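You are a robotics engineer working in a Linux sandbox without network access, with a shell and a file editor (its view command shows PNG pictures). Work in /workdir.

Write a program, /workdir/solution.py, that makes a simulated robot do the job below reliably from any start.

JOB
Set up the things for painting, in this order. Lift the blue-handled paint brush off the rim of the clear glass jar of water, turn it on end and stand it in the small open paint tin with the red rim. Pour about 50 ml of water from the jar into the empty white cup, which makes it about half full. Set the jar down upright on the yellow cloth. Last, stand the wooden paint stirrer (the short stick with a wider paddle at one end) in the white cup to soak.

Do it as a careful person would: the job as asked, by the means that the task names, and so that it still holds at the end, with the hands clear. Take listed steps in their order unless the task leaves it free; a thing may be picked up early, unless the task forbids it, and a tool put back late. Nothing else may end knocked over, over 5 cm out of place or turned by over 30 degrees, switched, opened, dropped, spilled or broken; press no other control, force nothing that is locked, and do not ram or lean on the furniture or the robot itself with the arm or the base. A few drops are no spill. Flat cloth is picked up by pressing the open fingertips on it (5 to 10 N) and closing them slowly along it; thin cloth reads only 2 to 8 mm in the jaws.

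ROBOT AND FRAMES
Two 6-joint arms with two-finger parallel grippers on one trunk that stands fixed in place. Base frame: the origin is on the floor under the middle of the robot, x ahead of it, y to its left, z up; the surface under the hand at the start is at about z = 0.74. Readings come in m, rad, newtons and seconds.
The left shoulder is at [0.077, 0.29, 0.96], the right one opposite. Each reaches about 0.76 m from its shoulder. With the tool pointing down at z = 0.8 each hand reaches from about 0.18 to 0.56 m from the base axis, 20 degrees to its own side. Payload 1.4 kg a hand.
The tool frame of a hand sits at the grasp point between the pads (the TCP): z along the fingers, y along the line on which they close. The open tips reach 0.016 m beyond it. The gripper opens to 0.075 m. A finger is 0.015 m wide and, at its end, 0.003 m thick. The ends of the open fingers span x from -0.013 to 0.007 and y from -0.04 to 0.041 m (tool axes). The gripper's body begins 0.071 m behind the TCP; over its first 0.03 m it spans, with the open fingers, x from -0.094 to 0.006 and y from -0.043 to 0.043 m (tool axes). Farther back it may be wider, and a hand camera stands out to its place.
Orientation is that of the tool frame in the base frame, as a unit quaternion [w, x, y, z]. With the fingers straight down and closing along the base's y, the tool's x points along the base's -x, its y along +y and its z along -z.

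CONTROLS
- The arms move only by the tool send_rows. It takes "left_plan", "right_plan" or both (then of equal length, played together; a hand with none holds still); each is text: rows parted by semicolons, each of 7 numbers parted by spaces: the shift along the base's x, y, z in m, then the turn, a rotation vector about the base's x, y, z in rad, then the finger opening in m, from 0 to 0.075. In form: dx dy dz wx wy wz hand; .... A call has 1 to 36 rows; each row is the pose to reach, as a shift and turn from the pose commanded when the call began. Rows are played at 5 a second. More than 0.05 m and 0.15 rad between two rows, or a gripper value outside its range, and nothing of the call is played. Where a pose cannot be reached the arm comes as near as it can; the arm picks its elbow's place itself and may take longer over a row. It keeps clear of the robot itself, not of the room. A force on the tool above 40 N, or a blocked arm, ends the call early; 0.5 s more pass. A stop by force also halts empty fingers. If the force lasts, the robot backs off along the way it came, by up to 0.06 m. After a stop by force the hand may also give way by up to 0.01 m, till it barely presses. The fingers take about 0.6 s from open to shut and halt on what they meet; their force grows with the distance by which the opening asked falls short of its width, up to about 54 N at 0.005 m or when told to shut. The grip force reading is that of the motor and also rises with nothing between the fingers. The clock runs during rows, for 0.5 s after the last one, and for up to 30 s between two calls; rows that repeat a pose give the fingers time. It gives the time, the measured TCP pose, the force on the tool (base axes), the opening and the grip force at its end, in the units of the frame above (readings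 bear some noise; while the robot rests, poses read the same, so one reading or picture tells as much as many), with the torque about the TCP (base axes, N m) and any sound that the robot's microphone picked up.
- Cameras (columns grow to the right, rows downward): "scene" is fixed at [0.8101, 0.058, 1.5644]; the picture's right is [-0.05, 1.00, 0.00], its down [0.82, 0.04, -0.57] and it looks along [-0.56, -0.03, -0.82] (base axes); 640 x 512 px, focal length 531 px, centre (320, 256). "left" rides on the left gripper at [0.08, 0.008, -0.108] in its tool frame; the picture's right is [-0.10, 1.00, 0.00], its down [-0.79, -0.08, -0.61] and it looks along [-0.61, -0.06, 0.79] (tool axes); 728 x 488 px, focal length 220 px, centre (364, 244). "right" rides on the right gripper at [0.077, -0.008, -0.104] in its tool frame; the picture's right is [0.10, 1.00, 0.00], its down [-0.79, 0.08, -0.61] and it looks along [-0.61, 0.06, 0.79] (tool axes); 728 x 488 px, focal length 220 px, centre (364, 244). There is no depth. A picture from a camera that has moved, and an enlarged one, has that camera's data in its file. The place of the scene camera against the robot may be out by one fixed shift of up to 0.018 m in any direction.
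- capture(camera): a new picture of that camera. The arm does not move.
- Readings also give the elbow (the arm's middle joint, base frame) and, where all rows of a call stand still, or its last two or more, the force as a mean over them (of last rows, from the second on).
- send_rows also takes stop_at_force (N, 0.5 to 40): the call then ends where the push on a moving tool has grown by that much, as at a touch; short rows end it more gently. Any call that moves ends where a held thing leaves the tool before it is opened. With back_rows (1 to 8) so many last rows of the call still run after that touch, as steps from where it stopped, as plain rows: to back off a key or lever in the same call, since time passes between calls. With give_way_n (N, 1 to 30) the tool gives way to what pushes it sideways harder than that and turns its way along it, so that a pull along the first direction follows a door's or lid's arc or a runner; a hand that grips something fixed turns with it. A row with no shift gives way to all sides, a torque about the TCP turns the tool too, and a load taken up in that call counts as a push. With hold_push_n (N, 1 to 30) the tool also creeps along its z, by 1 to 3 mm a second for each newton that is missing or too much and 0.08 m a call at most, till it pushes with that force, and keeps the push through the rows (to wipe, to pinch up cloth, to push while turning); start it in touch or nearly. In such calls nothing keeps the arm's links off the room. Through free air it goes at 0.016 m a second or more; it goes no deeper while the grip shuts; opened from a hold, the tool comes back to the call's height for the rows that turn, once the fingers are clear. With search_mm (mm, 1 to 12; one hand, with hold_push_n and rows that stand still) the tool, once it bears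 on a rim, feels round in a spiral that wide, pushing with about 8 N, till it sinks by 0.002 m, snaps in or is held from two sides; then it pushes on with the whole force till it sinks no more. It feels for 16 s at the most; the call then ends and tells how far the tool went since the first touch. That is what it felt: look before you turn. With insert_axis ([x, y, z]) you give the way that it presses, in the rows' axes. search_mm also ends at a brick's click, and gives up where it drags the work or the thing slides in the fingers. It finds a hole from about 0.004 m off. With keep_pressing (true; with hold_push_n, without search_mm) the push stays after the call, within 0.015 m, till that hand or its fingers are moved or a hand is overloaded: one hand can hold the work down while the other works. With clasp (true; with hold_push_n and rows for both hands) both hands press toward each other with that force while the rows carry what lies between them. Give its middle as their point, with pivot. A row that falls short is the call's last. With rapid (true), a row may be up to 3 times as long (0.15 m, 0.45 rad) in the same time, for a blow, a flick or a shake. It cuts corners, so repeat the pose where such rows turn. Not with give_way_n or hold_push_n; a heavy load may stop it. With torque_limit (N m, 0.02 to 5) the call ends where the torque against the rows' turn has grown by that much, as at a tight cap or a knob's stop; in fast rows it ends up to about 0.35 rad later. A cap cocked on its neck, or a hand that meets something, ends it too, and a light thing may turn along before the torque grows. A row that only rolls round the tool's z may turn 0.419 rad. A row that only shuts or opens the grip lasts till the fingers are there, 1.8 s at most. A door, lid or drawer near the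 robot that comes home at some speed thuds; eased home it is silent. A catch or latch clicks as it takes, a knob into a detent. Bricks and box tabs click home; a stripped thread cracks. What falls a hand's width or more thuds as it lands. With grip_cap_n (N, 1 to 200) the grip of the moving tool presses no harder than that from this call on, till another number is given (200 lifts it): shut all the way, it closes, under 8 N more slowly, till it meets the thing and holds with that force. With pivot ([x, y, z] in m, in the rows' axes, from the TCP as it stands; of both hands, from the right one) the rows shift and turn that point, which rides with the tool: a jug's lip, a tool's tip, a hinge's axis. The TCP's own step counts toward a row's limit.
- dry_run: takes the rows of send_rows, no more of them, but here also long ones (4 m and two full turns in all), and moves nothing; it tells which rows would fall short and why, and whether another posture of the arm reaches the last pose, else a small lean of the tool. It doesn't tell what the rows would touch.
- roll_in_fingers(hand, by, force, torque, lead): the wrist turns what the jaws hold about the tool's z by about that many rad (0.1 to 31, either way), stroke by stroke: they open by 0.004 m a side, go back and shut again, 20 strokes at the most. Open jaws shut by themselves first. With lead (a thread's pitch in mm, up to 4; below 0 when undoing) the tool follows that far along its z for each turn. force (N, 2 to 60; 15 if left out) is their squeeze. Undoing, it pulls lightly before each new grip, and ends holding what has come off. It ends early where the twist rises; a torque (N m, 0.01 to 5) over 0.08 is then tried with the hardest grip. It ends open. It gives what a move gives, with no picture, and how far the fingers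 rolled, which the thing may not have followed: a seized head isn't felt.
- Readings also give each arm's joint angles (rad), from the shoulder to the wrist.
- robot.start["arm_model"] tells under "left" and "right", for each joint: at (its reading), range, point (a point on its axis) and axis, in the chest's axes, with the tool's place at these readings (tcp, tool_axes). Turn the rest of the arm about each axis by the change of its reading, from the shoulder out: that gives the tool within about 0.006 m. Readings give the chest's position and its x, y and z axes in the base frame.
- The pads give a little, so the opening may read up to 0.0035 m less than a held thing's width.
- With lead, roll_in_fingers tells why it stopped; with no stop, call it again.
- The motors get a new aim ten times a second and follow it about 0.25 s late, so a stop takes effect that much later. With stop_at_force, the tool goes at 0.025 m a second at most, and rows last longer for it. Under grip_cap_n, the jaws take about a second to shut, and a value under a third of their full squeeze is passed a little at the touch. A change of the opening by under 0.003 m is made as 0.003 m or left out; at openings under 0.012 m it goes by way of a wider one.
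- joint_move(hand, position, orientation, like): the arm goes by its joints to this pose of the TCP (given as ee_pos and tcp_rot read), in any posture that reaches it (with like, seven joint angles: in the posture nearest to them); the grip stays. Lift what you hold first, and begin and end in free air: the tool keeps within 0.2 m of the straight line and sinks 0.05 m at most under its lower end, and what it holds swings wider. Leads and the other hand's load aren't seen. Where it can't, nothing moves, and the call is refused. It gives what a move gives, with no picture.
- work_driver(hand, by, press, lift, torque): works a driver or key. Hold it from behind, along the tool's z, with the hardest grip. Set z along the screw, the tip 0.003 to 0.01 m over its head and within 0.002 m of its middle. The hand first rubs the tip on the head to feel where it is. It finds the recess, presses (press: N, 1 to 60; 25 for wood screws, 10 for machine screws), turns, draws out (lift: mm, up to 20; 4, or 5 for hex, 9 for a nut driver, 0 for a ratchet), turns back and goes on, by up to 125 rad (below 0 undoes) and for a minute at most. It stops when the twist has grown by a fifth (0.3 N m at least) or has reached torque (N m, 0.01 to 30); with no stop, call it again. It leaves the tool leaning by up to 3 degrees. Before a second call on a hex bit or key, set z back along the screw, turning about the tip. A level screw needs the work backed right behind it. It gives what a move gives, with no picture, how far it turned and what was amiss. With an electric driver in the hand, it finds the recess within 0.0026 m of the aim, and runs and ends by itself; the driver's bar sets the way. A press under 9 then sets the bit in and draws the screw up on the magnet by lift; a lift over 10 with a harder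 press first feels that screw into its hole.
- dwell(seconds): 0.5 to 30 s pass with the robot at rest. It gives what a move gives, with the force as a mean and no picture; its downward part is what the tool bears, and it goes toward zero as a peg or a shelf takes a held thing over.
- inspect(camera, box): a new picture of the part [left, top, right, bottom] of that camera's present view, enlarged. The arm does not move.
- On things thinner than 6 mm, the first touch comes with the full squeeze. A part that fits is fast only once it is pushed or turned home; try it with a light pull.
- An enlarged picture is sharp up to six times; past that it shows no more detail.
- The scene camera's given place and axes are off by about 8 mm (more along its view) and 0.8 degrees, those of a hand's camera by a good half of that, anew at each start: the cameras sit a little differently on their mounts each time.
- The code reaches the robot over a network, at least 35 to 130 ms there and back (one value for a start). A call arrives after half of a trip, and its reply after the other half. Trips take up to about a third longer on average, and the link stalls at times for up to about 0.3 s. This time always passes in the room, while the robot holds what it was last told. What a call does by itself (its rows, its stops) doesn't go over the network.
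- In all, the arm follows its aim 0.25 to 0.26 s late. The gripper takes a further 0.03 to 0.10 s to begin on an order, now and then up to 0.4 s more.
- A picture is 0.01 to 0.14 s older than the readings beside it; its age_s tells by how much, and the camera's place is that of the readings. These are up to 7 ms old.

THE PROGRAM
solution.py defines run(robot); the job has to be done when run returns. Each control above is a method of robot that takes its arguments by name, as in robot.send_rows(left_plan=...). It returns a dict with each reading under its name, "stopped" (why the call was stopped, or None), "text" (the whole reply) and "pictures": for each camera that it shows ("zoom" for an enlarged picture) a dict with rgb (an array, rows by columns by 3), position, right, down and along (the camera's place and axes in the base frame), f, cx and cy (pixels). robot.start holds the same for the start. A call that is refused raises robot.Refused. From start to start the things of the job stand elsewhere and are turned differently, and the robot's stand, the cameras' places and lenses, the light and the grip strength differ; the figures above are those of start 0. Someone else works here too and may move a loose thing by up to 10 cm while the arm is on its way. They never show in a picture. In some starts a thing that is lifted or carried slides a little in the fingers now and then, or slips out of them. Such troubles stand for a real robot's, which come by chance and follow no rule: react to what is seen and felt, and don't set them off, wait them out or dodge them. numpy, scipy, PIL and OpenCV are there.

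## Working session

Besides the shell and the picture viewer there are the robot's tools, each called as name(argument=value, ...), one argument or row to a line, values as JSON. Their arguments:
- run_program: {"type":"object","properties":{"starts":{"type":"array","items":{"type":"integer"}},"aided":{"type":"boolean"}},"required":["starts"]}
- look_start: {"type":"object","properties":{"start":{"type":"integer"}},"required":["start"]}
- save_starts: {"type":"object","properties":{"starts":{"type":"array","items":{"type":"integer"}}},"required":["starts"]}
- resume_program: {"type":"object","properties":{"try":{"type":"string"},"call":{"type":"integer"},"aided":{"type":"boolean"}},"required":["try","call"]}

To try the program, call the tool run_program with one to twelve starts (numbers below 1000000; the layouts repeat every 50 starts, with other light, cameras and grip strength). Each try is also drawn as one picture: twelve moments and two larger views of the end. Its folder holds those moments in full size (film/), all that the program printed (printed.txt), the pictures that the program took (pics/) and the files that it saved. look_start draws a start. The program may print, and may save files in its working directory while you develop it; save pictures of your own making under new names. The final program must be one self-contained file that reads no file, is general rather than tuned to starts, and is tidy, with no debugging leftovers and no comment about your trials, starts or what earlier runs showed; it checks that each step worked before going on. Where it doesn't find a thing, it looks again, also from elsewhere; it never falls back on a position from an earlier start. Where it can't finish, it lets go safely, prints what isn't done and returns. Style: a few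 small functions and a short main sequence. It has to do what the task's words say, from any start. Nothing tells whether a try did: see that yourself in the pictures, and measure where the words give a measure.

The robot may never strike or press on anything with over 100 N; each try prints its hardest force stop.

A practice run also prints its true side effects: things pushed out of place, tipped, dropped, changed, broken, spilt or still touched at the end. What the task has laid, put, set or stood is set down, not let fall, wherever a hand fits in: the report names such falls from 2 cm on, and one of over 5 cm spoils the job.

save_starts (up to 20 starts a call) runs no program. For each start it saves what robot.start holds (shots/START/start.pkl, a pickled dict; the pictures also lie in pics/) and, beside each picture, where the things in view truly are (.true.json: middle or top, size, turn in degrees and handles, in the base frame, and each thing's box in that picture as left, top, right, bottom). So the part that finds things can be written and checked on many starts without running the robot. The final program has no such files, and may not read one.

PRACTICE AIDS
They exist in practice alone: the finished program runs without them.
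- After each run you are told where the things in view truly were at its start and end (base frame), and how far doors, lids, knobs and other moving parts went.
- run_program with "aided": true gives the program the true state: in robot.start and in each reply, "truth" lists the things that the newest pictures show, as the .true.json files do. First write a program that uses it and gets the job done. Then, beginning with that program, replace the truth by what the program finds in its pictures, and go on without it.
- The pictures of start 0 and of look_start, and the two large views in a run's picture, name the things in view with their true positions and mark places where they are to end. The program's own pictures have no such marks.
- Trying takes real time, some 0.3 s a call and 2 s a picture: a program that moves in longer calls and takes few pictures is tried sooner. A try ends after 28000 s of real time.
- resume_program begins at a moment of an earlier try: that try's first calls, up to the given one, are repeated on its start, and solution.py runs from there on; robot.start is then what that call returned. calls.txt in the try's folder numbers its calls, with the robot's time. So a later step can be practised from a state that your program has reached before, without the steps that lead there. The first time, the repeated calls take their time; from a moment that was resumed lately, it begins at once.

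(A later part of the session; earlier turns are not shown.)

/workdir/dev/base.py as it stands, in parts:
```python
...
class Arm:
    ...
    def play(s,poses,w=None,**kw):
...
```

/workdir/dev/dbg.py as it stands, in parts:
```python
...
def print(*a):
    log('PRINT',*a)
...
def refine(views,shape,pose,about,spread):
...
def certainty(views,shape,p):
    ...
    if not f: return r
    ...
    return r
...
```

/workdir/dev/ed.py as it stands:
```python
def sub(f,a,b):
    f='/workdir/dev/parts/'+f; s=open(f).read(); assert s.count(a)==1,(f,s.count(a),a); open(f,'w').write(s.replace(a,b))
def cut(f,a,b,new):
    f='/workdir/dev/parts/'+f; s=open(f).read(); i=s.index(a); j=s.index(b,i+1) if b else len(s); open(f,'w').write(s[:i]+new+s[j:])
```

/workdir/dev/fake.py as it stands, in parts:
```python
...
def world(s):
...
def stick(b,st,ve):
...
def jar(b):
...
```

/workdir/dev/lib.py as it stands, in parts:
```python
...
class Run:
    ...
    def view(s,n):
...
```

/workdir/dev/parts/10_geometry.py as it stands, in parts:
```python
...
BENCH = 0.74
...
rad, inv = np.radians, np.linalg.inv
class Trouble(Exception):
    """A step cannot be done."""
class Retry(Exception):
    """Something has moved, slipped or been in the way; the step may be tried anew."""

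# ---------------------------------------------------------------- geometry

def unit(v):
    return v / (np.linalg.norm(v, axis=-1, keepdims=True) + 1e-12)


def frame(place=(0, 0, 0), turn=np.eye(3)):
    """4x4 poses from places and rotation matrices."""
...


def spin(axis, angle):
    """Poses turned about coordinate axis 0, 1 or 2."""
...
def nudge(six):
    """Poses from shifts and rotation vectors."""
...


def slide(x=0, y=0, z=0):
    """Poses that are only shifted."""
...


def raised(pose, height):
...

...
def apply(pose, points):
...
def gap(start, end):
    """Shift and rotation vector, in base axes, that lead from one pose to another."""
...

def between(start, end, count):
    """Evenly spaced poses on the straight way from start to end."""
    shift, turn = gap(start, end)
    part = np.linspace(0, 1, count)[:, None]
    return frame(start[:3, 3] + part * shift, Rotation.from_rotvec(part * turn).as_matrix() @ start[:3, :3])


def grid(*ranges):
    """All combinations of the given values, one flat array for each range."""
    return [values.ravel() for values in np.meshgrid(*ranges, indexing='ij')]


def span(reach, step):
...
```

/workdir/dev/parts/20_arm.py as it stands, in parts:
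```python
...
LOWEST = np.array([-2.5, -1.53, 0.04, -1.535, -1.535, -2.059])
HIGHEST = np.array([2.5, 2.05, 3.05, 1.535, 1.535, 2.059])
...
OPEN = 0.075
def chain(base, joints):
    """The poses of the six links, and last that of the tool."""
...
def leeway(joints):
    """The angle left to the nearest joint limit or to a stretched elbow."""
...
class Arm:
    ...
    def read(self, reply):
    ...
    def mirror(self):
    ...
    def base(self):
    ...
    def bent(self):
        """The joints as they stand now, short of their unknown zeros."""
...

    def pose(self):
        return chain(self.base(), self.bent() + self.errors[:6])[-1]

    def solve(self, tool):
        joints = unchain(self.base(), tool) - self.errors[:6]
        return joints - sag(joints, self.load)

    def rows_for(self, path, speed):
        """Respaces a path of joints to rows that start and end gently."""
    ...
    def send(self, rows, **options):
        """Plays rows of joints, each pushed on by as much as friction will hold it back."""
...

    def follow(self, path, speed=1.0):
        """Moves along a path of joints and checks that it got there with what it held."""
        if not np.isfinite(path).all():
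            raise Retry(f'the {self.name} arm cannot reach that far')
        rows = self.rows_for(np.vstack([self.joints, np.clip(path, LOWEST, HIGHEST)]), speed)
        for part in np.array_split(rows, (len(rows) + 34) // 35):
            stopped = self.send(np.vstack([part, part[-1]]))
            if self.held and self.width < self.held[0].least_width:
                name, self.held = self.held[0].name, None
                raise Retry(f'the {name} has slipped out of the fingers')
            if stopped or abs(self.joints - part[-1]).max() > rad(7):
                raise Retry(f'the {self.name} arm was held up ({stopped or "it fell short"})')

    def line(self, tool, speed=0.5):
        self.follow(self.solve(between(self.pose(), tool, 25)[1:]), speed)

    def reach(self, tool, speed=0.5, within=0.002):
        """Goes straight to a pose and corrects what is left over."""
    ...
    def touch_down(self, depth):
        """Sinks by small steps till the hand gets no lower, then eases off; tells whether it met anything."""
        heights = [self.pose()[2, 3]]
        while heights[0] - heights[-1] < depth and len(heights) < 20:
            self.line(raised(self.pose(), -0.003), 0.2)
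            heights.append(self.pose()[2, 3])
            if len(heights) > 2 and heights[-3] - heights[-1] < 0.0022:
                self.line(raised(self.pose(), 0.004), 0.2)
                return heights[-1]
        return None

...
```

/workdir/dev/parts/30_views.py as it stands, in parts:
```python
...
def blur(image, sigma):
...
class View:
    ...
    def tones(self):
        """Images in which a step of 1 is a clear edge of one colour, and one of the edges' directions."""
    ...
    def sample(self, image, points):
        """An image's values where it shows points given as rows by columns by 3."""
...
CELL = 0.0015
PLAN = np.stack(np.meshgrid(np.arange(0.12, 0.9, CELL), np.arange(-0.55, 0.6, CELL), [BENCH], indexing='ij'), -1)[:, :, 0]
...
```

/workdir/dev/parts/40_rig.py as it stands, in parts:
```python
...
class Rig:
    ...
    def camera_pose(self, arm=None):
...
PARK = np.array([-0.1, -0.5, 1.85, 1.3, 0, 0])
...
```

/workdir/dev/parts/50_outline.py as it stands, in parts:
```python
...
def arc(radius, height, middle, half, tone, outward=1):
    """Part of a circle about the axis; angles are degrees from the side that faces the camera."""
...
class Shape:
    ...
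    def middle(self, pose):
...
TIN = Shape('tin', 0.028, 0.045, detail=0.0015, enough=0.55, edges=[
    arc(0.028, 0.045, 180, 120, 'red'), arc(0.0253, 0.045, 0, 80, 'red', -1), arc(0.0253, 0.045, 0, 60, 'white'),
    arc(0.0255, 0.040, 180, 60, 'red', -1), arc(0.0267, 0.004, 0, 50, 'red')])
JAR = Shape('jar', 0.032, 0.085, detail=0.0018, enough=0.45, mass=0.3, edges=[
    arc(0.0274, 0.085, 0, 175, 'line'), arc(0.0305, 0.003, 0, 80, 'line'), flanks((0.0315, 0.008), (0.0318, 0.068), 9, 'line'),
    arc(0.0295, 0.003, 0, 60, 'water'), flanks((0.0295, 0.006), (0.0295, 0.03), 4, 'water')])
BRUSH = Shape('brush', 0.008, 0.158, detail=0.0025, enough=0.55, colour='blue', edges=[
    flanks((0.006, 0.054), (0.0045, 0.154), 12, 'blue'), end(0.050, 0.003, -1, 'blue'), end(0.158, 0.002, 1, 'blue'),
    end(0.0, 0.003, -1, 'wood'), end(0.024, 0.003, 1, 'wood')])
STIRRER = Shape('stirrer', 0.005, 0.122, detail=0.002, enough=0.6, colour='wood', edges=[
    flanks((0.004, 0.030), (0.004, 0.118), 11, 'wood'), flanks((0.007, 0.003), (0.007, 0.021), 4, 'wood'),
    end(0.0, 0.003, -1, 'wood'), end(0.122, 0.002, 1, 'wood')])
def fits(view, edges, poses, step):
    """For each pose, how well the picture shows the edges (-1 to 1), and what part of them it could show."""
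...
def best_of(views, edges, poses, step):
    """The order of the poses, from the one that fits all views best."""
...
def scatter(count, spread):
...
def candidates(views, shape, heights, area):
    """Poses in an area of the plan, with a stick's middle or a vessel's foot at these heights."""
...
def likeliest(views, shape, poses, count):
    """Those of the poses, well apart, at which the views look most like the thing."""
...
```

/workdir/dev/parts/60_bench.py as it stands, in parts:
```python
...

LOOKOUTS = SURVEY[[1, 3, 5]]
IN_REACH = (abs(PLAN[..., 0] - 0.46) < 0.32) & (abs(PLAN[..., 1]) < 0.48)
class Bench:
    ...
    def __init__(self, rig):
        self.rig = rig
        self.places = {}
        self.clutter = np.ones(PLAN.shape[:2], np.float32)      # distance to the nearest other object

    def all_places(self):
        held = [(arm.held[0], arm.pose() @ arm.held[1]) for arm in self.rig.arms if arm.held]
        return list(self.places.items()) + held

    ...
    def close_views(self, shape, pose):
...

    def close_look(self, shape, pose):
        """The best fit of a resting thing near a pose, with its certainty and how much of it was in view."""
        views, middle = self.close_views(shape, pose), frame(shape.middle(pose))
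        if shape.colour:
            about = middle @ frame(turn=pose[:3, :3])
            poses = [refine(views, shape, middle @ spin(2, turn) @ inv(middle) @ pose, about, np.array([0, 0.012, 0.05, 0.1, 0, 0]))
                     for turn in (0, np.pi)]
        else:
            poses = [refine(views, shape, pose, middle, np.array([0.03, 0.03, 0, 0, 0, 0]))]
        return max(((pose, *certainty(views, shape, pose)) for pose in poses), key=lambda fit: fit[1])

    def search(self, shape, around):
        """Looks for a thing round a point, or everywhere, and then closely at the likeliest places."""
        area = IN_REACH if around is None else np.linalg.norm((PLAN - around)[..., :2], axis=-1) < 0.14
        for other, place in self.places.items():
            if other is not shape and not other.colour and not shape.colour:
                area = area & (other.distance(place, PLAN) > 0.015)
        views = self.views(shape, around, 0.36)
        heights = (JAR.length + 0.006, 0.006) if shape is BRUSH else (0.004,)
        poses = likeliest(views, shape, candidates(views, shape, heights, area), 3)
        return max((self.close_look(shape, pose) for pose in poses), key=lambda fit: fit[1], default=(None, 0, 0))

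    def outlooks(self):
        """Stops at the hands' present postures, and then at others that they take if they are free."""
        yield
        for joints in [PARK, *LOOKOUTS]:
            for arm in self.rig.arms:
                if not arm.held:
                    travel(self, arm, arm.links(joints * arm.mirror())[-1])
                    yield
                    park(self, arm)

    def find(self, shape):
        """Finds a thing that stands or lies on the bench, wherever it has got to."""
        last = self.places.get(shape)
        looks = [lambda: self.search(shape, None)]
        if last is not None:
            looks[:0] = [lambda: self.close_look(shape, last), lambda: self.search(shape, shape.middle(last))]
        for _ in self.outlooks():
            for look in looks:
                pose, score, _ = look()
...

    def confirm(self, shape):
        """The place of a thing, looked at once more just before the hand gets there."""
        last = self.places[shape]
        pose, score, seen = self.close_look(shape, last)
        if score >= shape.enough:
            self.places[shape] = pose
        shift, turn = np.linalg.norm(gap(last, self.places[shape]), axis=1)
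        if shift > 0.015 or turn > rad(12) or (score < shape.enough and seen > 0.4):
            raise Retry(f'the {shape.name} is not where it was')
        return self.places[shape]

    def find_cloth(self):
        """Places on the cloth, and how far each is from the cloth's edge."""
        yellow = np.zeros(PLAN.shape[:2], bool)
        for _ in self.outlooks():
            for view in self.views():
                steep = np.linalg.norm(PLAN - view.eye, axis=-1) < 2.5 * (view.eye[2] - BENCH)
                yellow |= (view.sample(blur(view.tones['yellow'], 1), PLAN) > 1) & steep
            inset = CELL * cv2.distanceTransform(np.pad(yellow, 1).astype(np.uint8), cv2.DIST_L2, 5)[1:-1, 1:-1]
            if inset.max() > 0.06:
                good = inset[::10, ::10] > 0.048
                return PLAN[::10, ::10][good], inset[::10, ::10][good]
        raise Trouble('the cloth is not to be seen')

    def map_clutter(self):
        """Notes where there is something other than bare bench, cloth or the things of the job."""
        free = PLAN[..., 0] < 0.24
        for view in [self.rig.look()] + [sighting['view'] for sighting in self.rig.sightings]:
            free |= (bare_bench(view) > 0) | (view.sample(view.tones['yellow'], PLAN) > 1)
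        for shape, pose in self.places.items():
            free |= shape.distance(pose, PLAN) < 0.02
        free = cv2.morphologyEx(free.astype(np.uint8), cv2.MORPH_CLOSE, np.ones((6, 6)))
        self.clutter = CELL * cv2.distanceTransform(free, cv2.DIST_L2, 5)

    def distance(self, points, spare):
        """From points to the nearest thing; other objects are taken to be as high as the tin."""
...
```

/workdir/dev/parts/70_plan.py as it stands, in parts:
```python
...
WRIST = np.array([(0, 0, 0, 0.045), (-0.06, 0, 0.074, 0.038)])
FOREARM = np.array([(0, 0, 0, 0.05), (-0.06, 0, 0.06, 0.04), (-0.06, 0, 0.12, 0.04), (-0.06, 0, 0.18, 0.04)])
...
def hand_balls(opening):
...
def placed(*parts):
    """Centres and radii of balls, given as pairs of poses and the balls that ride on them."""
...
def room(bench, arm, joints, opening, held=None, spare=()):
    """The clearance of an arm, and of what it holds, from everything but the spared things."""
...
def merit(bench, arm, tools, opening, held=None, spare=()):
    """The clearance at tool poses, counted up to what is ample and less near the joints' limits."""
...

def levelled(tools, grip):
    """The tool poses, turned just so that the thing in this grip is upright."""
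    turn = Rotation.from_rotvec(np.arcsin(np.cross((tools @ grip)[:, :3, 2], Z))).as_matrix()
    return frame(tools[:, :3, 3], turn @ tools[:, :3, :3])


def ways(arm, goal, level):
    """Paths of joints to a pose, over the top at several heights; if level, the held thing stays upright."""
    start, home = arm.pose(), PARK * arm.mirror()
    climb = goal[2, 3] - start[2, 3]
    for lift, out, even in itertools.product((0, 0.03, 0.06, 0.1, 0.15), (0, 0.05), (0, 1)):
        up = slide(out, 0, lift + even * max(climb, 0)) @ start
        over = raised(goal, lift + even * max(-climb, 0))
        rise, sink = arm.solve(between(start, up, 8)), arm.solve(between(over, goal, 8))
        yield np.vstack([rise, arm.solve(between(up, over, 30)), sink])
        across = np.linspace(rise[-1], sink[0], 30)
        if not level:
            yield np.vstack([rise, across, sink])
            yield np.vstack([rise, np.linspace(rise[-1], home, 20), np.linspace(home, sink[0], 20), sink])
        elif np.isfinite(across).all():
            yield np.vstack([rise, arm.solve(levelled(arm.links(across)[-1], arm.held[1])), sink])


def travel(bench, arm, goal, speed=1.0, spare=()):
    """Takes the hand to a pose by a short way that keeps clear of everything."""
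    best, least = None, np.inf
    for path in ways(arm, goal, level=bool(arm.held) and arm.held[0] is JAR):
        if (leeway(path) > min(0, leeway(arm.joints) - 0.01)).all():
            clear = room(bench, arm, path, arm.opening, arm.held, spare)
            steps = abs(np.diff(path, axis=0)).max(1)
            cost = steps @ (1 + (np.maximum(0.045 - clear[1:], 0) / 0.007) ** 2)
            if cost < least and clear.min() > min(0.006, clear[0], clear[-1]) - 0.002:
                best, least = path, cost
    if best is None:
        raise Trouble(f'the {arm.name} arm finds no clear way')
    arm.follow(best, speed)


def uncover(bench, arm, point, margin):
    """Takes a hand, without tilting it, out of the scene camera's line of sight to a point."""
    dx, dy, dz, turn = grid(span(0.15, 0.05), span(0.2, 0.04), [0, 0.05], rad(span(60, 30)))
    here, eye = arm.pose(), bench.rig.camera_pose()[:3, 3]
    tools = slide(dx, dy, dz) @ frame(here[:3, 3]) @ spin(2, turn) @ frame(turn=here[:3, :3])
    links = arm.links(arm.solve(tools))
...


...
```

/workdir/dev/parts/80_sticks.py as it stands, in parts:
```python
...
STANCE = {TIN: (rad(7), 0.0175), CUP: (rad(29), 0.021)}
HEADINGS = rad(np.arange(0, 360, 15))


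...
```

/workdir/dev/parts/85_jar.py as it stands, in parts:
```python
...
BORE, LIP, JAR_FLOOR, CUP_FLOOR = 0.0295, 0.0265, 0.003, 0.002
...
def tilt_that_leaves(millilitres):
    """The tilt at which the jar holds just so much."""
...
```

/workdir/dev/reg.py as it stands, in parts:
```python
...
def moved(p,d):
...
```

```bash
cd /workdir/dev && cat > w7.py <<'E'
exec(open('/workdir/dev/lib.py').read())
H=np.arange(0.02,0.068,0.00025)
for r in sys.argv[1:]:
    R=Run(r); print(r); done=set()
    for f in sorted(R.fits,key=lambda f:(f['views'][0],-f['each'][0])):
        if f['shape']=='jar' and f['each'][0]>0.45 and f['views'][0] not in done:
            o=[]; done.add(f['views'][0])
            for n in f['views']:
                v=R.view(n); p=f['pose']
                c=nudge(scatter(3000,[.005]*3+[0]*3))@p; q=frame(c[best_of([v],JAR.edges,c,0.001)[:10],:3,3].mean(0),p[:3,:3]); b=fits(v,[arc(BORE,0,0,175,'line')],frame(apply(q,np.outer(H,Z))),0.0008)
                k=b[0].argmax(); e=v.eye-JAR.middle(p)
                o.append('%s%d %.1f(%.0f/%.0f d%.0f e%.0f)'%(v.cam[0],n,H[k]*1e3,b[0,k]*100,b[1,k]*100,np.linalg.norm(e)*100,np.degrees(np.arcsin(unit(e)[2]))))
            print('  ','H' if f['spread'][2] else 'R',' | '.join(o))
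E
python w7.py 010_start0 011_start8 011_start16 010_start5 2>&1 | cut -c1-150; python - <<'E'
exec(open('/workdir/dev/lib.py').read())
print([(v,round(np.degrees(tilt_that_leaves(v)),1)) for v in range(40,170,10)])
E
```

```text
010_start0
   R s55 20.8(68/100 d87 e62) | l56 51.8(14/21 d51 e43) | r57 51.5(18/21 d60 e36)
   R s105 56.0(88/100 d87 e62) | l106 52.0(16/25 d51 e43) | r107 51.8(21/25 d60 e36)
   R s114 56.0(84/100 d87 e62) | l115 52.3(18/25 d51 e43) | r116 51.5(77/100 d22 e15)
   R s117 55.5(88/100 d87 e62) | l118 52.3(11/15 d51 e43) | r119 51.8(65/100 d19 e11)
   H s123 53.3(9/10 d81 e56) | l124 51.5(10/20 d54 e28) | r125 51.0(50/71 d14 e10)
   H s156 54.3(44/52 d77 e74) | l157 26.8(5/9 d62 e31) | r158 45.8(56/63 d14 e3)
   R s159 47.0(90/100 d79 e76) | l160 45.3(14/19 d64 e33) | r161 44.8(78/100 d20 e15)
011_start8
   R s55 52.3(62/72 d83 e48) | l56 51.5(88/100 d51 e42) | r57 51.8(71/100 d65 e32)
   R s99 52.5(83/100 d83 e48) | l100 52.5(82/100 d52 e42) | r101 51.8(70/100 d65 e32)
   R s105 52.3(53/62 d83 e48) | l106 51.5(72/100 d21 e31) | r107 51.8(70/100 d65 e32)
   R s108 51.8(38/44 d83 e48) | l109 51.3(74/100 d18 e27) | r110 52.0(73/100 d65 e32)
   H s111 30.3(33/41 d79 e43) | l112 51.3(62/69 d14 e17) | r113 51.8(48/83 d58 e28)
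   H s126 27.3(49/54 d78 e43) | l127 30.5(69/96 d14 e19) | r128 31.5(54/83 d58 e27)
   H s135 34.5(30/38 d68 e58) | l136 31.8(59/87 d14 e18) | r137 32.8(37/60 d77 e23)
   R s138 33.5(75/100 d71 e60) | l139 31.0(75/100 d20 e29) | r140 31.5(40/100 d79 e26)
011_start16
   R s55 51.5(72/83 d81 e43) | l56 51.8(71/86 d48 e46) | r57 51.5(74/86 d62 e34)
   R s99 51.3(85/100 d80 e43) | l100 52.3(82/100 d48 e46) | r101 52.0(88/100 d62 e34)
   R s105 51.3(83/100 d80 e43) | l106 55.8(90/100 d21 e79) | r107 20.5(3/8 d62 e34)
   R s108 51.3(84/100 d80 e43) | l109 57.5(90/100 d18 e83) | r110 20.0(0/0 d62 e34)
   H s111 49.3(55/80 d82 e36) | l112 67.8(56/64 d14 e85) | r113 20.0(0/0 d49 e33)
010_start5
   R s54 51.3(65/79 d92 e57) | l55 51.5(16/20 d52 e41) | r56 51.5(18/21 d55 e39)
[(40, np.float64(75.6)), (50, np.float64(72.6)), (60, np.float64(69.9)), (70, np.float64(67.2)), (80, np.float64(64.7)), (90, np.float64(62.2)), (100, np.float64(59.8)), (110, np.float64(57.4)), (120, np.float64(54.9)), (130, np.float64(52.1)), (140, np.float64(48.9)), (150, np.float64(45.2)), (160, np.float64(41.0))]
```

```bash
cd /workdir/dev && python -c "import scipy;print(scipy.__version__)"; for r in 011_start8 010_start0; do grep -a "fit cup\|fit tin" ../runs/$r/log.txt | cut -c1-110; done | head -50; grep -n -i "spil\|side" ../runs/011_start8/*.txt | head
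```

```text
1.16.1
89 fit tin v22 0.97/3.0 (s97/10 l96/10 r99/10) d [-1.3 -0.8 0. ] 0 tilt 0 err [-4.3 3.2 -0.5] 0 0.74
89 fit tin v25 0.14/3.0 (s17/10 l11/10 r6/10) d [1.9 25.8 0. ] 0 tilt 0 err [217.9 -231.2 -0.5] 0 0.74
89 fit tin v28 0.11/3.0 (s6/10 l7/10 r39/10) d [-1.8 -2.4 0. ] 0 tilt 0 err [-27.3 -44.9 -0.5] 0 0.74
89 fit cup v34 0.79/3.0 (s73/10 l85/10 r99/10) d [1.5 1. 0. ] 0 tilt 0 err [-3. 2.5 0. ] 0 0.74
89 fit cup v37 0.61/3.0 (s63/10 l53/10 r62/10) d [-0.4 -0. 0. ] 0 tilt 0 err [244.1 -16.5 0. ] 0 0.74
89 fit cup v40 0.34/3.0 (s40/10 l21/10 r19/10) d [1.6 0.3 0. ] 0 tilt 0 err [0.1 91.8 0. ] 0 0.74
89 fit tin v71 0.97/2.9 (s97/10 l97/10 r98/9) d [0.2 -0.1 0. ] 0 tilt 0 err [-4.1 3.1 -0.5] 0 0.74
176 fit tin v85 0.97/1.9 (s98/10 r93/9) d [1.1 -0.1 0. ] 0 tilt 0 err [-3. 3. -0.5] 0 0.74
179 fit tin v89 0.98/1.9 (s98/9 r97/9) d [-0.3 0.2 0. ] 0 tilt 0 err [-3.3 3.2 -0.5] 0 0.74
200 fit tin v91 0.93/1.7 (s96/8 r80/9) d [-0. 0.1 0. ] 0 tilt 0 err [-3.3 3.3 -0.5] 0 0.74
206 fit cup v96 0.91/3.0 (s89/10 l97/10 r95/10) d [0.9 0.8 0. ] 0 tilt 0 err [-2.1 3.3 0. ] 0 0.74
233 fit cup v117 0.87/1.9 (s88/5 l87/5 r83/9) d [0.5 0.4 0. ] 0 tilt 0 err [-1.6 3.6 0. ] 0 0.74
242 fit cup v120 0.84/1.3 (s92/3 l0/0 r76/10) d [-0.4 -1.4 0. ] 0 tilt 0 err [-2. 2.2 0. ] 0 0.74
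308 fit cup v141 0.90/3.0 (s89/10 l96/10 r85/10) d [-0.4 0.7 0. ] 0 tilt 0 err [-2.4 2.9 0. ] 0 0.74
316 fit cup v153 0.92/3.0 (s91/10 l97/10 r92/10) d [0.7 0.4 0. ] 0 tilt 0 err [-1.7 3.2 0. ] 0 0.74
354 fit cup v180 0.92/1.8 (s94/10 l95/8 r40/1) d [-0.4 -0.4 0. ] 0 tilt 0 err [-2.2 2.8 0. ] 0 0.74
357 fit cup v186 0.92/1.5 (s92/9 l95/5 r65/0) d [0.2 -0. 0. ] 0 tilt 0 err [-2. 2.8 0. ] 0 0.74
376 fit cup v189 0.80/1.6 (s89/9 l0/0 r67/7) d [2.1 -2.5 0. ] 0 tilt 0 err [-2.9 3.3 0. ] 0 0.74
87 fit tin v22 0.96/1.5 (s96/10 l98/3 r97/2) d [-0.2 -1.3 0. ] 0 tilt 0 err [9.3 -3.8 -0.5] 0
87 fit tin v25 0.12/1.5 (s14/10 l9/2 r8/2) d [-0.6 -1.9 0. ] 0 tilt 0 err [155.9 -220.4 -0.5] 0
87 fit tin v28 0.09/1.5 (s7/10 l10/2 r12/2) d [1.2 0.5 0. ] 0 tilt 0 err [ 49.7 -230. -0.5] 0
87 fit cup v34 0.91/1.5 (s92/10 l79/2 r99/2) d [2.6 1.2 0. ] 0 tilt 0 err [8.6 -3.8 0. ] 0
87 fit cup v37 0.48/1.5 (s45/10 l43/2 r64/2) d [2.3 1. 0. ] 0 tilt 0 err [291.8 6.5 0. ] 0
87 fit cup v40 0.28/1.5 (s32/10 l14/2 r22/2) d [1.7 -0.5 0. ] 0 tilt 0 err [57.2 113. 0. ] 0
87 fit tin v69 0.99/1.5 (s98/10 l98/3 r99/2) d [0.1 -0. 0. ] 0 tilt 0 err [9.4 -3.8 -0.5] 0
150 fit tin v81 0.98/2.2 (s98/10 l99/10 r94/2) d [0.6 -0.3 0. ] 0 tilt 0 err [10. -4.1 -0.5] 0
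156 fit tin v87 0.95/1.2 (s97/9 l43/0 r99/2) d [-0.6 0.3 0. ] 0 tilt 0 err [9.5 -3.8 -0.5] 0
160 fit tin v93 0.95/1.2 (s97/9 l33/0 r99/2) d [-0. 0. 0.] 0 tilt 0 err [9.5 -3.8 -0.5] 0
175 fit tin v96 0.85/1.8 (s91/9 l74/6 r92/2) d [-0.4 0.5 0. ] 0 tilt 0 err [9.1 -3.3 -0.5] 0
184 fit cup v102 0.94/1.5 (s92/10 l96/2 r99/2) d [1. 0.2 0. ] 0 tilt 0 err [9.6 -3.6 0. ] 0
203 fit cup v120 0.89/1.8 (s96/10 l95/2 r78/6) d [0.2 0.2 0. ] 0 tilt 0 err [9.8 -3.4 0. ] 0
213 fit cup v126 0.95/1.7 (s92/8 l97/2 r97/6) d [-0.6 -0.5 0. ] 0 tilt 0 err [9.2 -3.9 0. ] 0
288 fit cup v165 0.94/1.5 (s93/10 l93/2 r99/2) d [0.4 0. 0. ] 0 tilt 0 err [9.5 -3.9 0. ] 0
295 fit cup v173 0.93/1.4 (s96/10 l93/2 r75/2) d [-0. 0.3 0. ] 0 tilt 0 err [9.5 -3.6 0. ] 0
316 fit cup v190 0.93/1.8 (s93/10 l93/2 r94/5) d [0.1 -0.2 0. ] 0 tilt 0 err [9.6 -3.8 0. ] 0
323 fit cup v196 0.93/1.2 (s93/9 l93/2) d [-0. 0.1 0. ] 0 tilt 0 err [9.6 -3.7 0. ] 0
326 fit cup v201 0.92/1.2 (s92/9 l93/2) d [-0.1 -0. 0. ] 0 tilt 0 err [9.5 -3.7 0. ] 0
339 fit cup v203 0.78/2.2 (s84/9 l88/2 r69/10) d [-0.1 0.3 0. ] 0 tilt 0 err [9.4 -3.4 0. ] 0
```

```bash
cd /workdir/dev && cp -r parts parts_bak1 && python - <<'E'
from ed import *
# ---- geometry: between for many ends
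cut('10_geometry.py','def between(','def grid(','''def between(start, end, count):
    """Evenly spaced poses on the straight way from start to end, or to each of several ends."""
    part = np.linspace(0, 1, count)[:, None]
    shift, turn = (part * whole[..., None, :] for whole in gap(start, end))
    turn = Rotation.from_rotvec(turn.reshape(-1, 3)).as_matrix().reshape(turn.shape + (3,))
    return frame(start[:3, 3] + shift, turn @ start[:3, :3])


''')
# ---- arm
cut('20_arm.py','    def follow(','    def line(','''    def play(self, rows):
        """Plays rows of joints and checks that the arm got there with what it held."""
        if not np.isfinite(rows).all():
            raise Retry(f'the {self.name} arm cannot reach that far')
        for part in np.array_split(np.clip(rows, LOWEST, HIGHEST), (len(rows) + 34) // 35):
            stopped = self.send(np.vstack([part, part[-1]]))
            if self.held and self.width < self.held[0].least_width:
                name, self.held = self.held[0].name, None
                raise Retry(f'the {name} has slipped out of the fingers')
            if stopped or abs(self.joints - part[-1]).max() > rad(7):
                raise Retry(f'the {self.name} arm was held up ({stopped or "it fell short"})')

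    def follow(self, path, speed=1.0):
        self.play(self.rows_for(np.vstack([self.joints, path]), speed) if np.isfinite(path).all() else path)

''')
sub('20_arm.py','eases off; tells whether it met anything."""','eases off; gives the height of the touch, if any."""')
sub('20_arm.py','''    def pose(self):
        return chain(self.base(), self.bent() + self.errors[:6])[-1]
''','''    def pose(self):
        return chain(self.base(), self.bent() + self.errors[:6])[-1]

    def held_pose(self):
        return self.pose() @ self.held[1]
''')
# ---- bench
sub('60_bench.py','arm.pose() @ arm.held[1]) for arm','arm.held_pose()) for arm')
cut('60_bench.py','    def close_look(','    def find_cloth(','''    def close_look(self, shape, pose):
        """The best fit of a resting thing near a pose, with its certainty and how much of it was in view."""
        views, middle = self.close_views(shape, pose), frame(shape.middle(pose))

        def fitted(start, about, spread):
            pose = refine(views, shape, start, about, np.array(spread))
            return (pose, *certainty(views, shape, pose))

        if not shape.colour:
            return fitted(pose, middle, [0.03, 0.03, 0, 0, 0, 0])
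        level = max((fitted(middle @ spin(2, turn) @ inv(middle) @ pose, middle @ frame(turn=pose[:3, :3]), [0, 0.012, 0.05, 0.1, 0, 0])
                     for turn in (0, np.pi)), key=lambda fit: fit[1])
        if not 0.2 < level[1] < 0.75:
            return level
        propped = fitted(level[0], level[0] @ slide(z=shape.length / 2), [0.035, 0.025, 0.025, 0.15, 0.4, 0])
        return propped if propped[1] > level[1] + 0.15 and apply(propped[0], shape.skin)[:, 2].min() > BENCH - 0.01 else level

    def search(self, shape, around):
        """Looks for a thing round a point, or everywhere, and then closely at the likeliest places."""
        area = IN_REACH if around is None else np.linalg.norm((PLAN - around)[..., :2], axis=-1) < 0.14
        if not shape.colour:
            area = area & (self.distance(PLAN, [shape, BRUSH, STIRRER]) > 0.015)
        views = self.views(shape, around, 0.36)
        heights = (JAR.length + 0.006, 0.03, 0.006) if shape is BRUSH else (0.004,)
        poses = likeliest(views, shape, candidates(views, shape, heights, area), 3)
        return max((self.close_look(shape, pose) for pose in poses), key=lambda fit: fit[1], default=(None, 0, 0))

    def outlooks(self, point=None):
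        """Stops as the hands are, then with a full hand out of the way to a point, then with free hands at other posts."""
        yield
        for arm in self.rig.arms:
            if arm.held and point is not None:
                uncover(self, arm, point)
                yield
        for joints in [PARK, *LOOKOUTS]:
            for arm in self.rig.arms:
                if not arm.held and go_to_post(self, arm, joints):
                    yield
                    park(self, arm)

    def find(self, shape):
        """Finds a thing that stands or lies on the bench, wherever it has got to."""
        last = self.places.get(shape)
        point = None if last is None else shape.middle(last)
        looks = [lambda: self.search(shape, None)]
        if last is not None:
            looks[:0] = [lambda: self.close_look(shape, last), lambda: self.search(shape, point)]
        for _ in self.outlooks(point):
            for look in looks:
                pose, score, _ = look()
                if score >= shape.enough:
                    self.places[shape] = pose
                    return pose
        raise Trouble(f'the {shape.name} is not to be seen')

    def confirm(self, shape, hidden=0.0):
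        """The place of a thing, looked at once more as the hand gets there; it may be unseen if less than `hidden` of it could be."""
        last = self.places[shape]
        pose, score, seen = self.close_look(shape, last)
        if score >= shape.enough:
            self.places[shape] = pose
        shift, turn = np.linalg.norm(gap(last, self.places[shape]), axis=1)
        if shift > 0.015 or turn > rad(12) or (score < shape.enough and seen > hidden):
            raise Retry(f'the {shape.name} is not where it was')
        return self.places[shape]

''')
sub('60_bench.py','def confirm(self, shape, hidden=0.0):','def confirm(self, shape):')
sub('60_bench.py','as the hand gets there; it may be unseen if less than `hidden` of it could be."""','just before the hand gets there."""')
sub('60_bench.py','seen > hidden','seen > 0.4')
cut('60_bench.py','    def find_cloth(','    def map_clutter(','''    def find_cloth(self):
        """Notes places on the cloth, and how far each is from the cloth's edge."""
        yellow = np.zeros(PLAN.shape[:2], bool)
        for _ in self.outlooks(self.cloth and self.cloth[0].mean(0)):
            for view in self.views():
                steep = np.linalg.norm(PLAN - view.eye, axis=-1) < 2.5 * (view.eye[2] - BENCH)
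                yellow |= (view.sample(blur(view.tones['yellow'], 1), PLAN) > 1) & steep
            inset = CELL * cv2.distanceTransform(np.pad(yellow, 1).astype(np.uint8), cv2.DIST_L2, 5)[1:-1, 1:-1]
            if inset.max() > 0.06:
                good = inset[::10, ::10] > 0.048
                self.cloth = PLAN[::10, ::10][good], inset[::10, ::10][good]
                return
        raise Trouble('the cloth is not to be seen')

    def on_cloth(self, place):
        """Whether what can be seen of the bench all round a place for the jar is yellow."""
        ring = apply(frame(place[:3, 3]) @ spin(2, HEADINGS), [1.25 * JAR.radius * X])
        views = self.views(None, place[:3, 3], 0.16)
        yellow = np.any([view.sample(blur(view.tones['yellow'], 1), ring) > 0.7 for view in views], 0)
        seen = np.any([view.sample(cv2.erode(view.open, np.ones((15, 15))), ring) > 0.9 for view in views], 0)
        print('each cloth', seen.sum(), (seen & ~yellow).sum())
        return (seen & ~yellow).sum() <= 0.15 * seen.sum()

''')
sub('60_bench.py',"        self.places = {}\n","        self.places = {}\n        self.cloth = None\n")
sub('60_bench.py',"LOOKOUTS = ","HEADINGS = rad(np.arange(0, 360, 15))\nLOOKOUTS = ")
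sub('80_sticks.py',"HEADINGS = rad(np.arange(0, 360, 15))\n","")
# ---- plan
cut('70_plan.py','def levelled(','def levelled(' if 0 else 'def ways(','''def directness(arm, start, ends):
    """A small gain for those tool poses to which the straight way from a start stays within reach."""
    middles = raised(between(start, ends, 7)[..., 1:-1, :, :], 0.06)
    return 0.012 * (leeway(arm.solve(middles)).min(-1) > 0)


def levelled(tools, grip):
    """The tool poses, turned just so that the thing in this grip is upright."""
    turn = Rotation.from_rotvec(np.arcsin(np.cross((tools @ grip)[:, :3, 2], Z))).as_matrix()
    return frame(tools[:, :3, 3], turn @ tools[:, :3, :3])


''')
cut('70_plan.py','def uncover(',None,'''def uncover(bench, arm, point):
    """Takes a hand, without tilting it, out of the scene camera's line of sight to a point."""
    dx, dy, dz, turn = grid(span(0.15, 0.05), span(0.2, 0.04), [0, 0.05], rad(span(60, 30)))
    here, eye = arm.pose(), bench.rig.camera_pose()[:3, 3]
    tools = slide(dx, dy, dz) @ frame(here[:3, 3]) @ spin(2, turn) @ frame(turn=here[:3, :3])
    links = arm.links(np.nan_to_num(arm.solve(tools)))
    centres, radii = placed((links[-1], hand_balls(OPEN)), (links[-1], np.array([(0, 0, 0, 0.05)])),
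                            (links[3], WRIST), (links[2], FOREARM))
    aside = (np.linalg.norm(np.cross(centres - eye, unit(point - eye)), axis=-1) - radii).min(1)
    value = np.minimum(aside, 0.045) - 0.05 * np.sqrt(dx ** 2 + dy ** 2 + dz ** 2 + (0.1 * turn) ** 2)
    clear = merit(bench, arm, tools, arm.width, arm.held) > 0.008
    for tool in tools[clear][np.argsort(-value[clear])][:5]:
        path = route(bench, arm, tool)
        if path is not None:
            return arm.follow(path, 0.6)


def go_to_post(bench, arm, joints):
    """Takes a free hand to a posture, if it is not there and can get there; tells whether it moved."""
    if abs(arm.joints - joints * arm.mirror()).max() < 0.05:
        return False
    path = route(bench, arm, arm.links(joints * arm.mirror())[-1])
    if path is not None:
        arm.follow(path)
    return path is not None


def park(bench, arm):
    go_to_post(bench, arm, PARK)
''')
cut('70_plan.py','def travel(','def uncover(','''def route(bench, arm, goal):
    """A short path of joints to a pose that keeps clear of everything, if there is one."""
    best, least = None, np.inf
    for path in ways(arm, goal, level=bool(arm.held) and arm.held[0] is JAR):
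        if (leeway(path) > min(0, leeway(arm.joints) - 0.01)).all():
            clear = room(bench, arm, path, arm.opening, arm.held)
            steps = abs(np.diff(path, axis=0)).max(1)
            cost = steps @ (1 + (np.maximum(0.045 - clear[1:], 0) / 0.007) ** 2)
            if cost < least and clear.min() > min(0.006, clear[0], clear[-1]) - 0.002:
                best, least = path, cost
    return best


def travel(bench, arm, goal, speed=1.0):
    path = route(bench, arm, goal)
    if path is None:
        raise Awkward(f'the {arm.name} arm finds no clear way')
    arm.follow(path, speed)


''')
sub('10_geometry.py','''

# ---------------------------------------------------------------- geometry''','''

class Awkward(Retry):
    """The arm cannot go on as it stands; what it holds has to be put down first."""


# ---------------------------------------------------------------- geometry''')
E
python - <<'E'
__name__='x'; exec(open('/workdir/dev/fake.py').read())
for s in (4,9):
    b=world(s); stick(b,BRUSH,TIN); print({k.name:v[:2,3] for k,v in b.places.items()},b.cloth[0].mean(0))
    try: jar(b)
    except Retry:
        tb=sys.exc_info()[2]
        while tb.tb_next: 
            if tb.tb_frame.f_code.co_name=='jar': print('line',tb.tb_lineno)
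            tb=tb.tb_next
        L=tb.tb_frame.f_locals; arm=L['arm']; print(s,bool(arm.held),np.degrees(arm.joints),np.degrees(arm.solve(L['goal'])))
        print([round(np.degrees(leeway(p).min())) for p in ways(arm,L['goal'],bool(arm.held))]); print(arm.pose(),L['goal'])
E
```

```text
{'cup': array([ 0.42, -0.06]), 'tin': array([0.29, 0.25]), 'jar': array([0.41, 0.12]), 'stirrer': array([ 0.29, -0.18]), 'brush': array([0.3 , 0.24])} [0.62 0.15 0.74]
line 37
4 True [ -8.33  38.61 101.02  44.27  35.39 -81.88] [-61.99  48.9   73.04  47.92 -34.62 105.75]
[-60, -57, -60, -57, -62, -57, -62, -57, -60, -57, -60, -57, -62, -57, -62, -57, -60, -57, -60, -57, -62, -57, -62, -57, -60, -57, -60, -57, -62, -57, -62, -57, -60, -57, -60, -57, -62, -57, -62, -57]
[[-0.21 -0.97 -0.15  0.4 ]
 [-0.79  0.26 -0.55  0.12]
 [ 0.57  0.   -0.82  0.83]
 [ 0.    0.    0.    1.  ]] [[ 0.79  0.26  0.55  0.41]
 [ 0.21 -0.97  0.15 -0.08]
 [ 0.57  0.   -0.82  0.86]
 [ 0.    0.    0.    1.  ]]
{'cup': array([ 0.41, -0.07]), 'tin': array([0.3 , 0.32]), 'jar': array([0.41, 0.12]), 'stirrer': array([ 0.3 , -0.06]), 'brush': array([0.31, 0.33])} [0.62 0.15 0.74]
line 37
9 True [ -8.33  38.61 101.02  44.27  35.39 -81.88] [-63.36  48.6   73.56  48.63 -34.82 104.12]
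[-60, -57, -60, -57, -62, -57, -62, -57, -60, -57, -60, -57, -62, -57, -62, -57, -60, -57, -60, -57, -62, -57, -62, -57, -60, -57, -60, -57, -62, -57, -62, -57, -60, -57, -60, -57, -62, -57, -62, -57]
[[-0.21 -0.97 -0.15  0.4 ]
 [-0.79  0.26 -0.55  0.12]
 [ 0.57  0.   -0.82  0.83]
 [ 0.    0.    0.    1.  ]] [[ 0.79  0.26  0.55  0.4 ]
 [ 0.21 -0.97  0.15 -0.08]
 [ 0.57  0.   -0.82  0.86]
 [ 0.    0.    0.    1.  ]]
```

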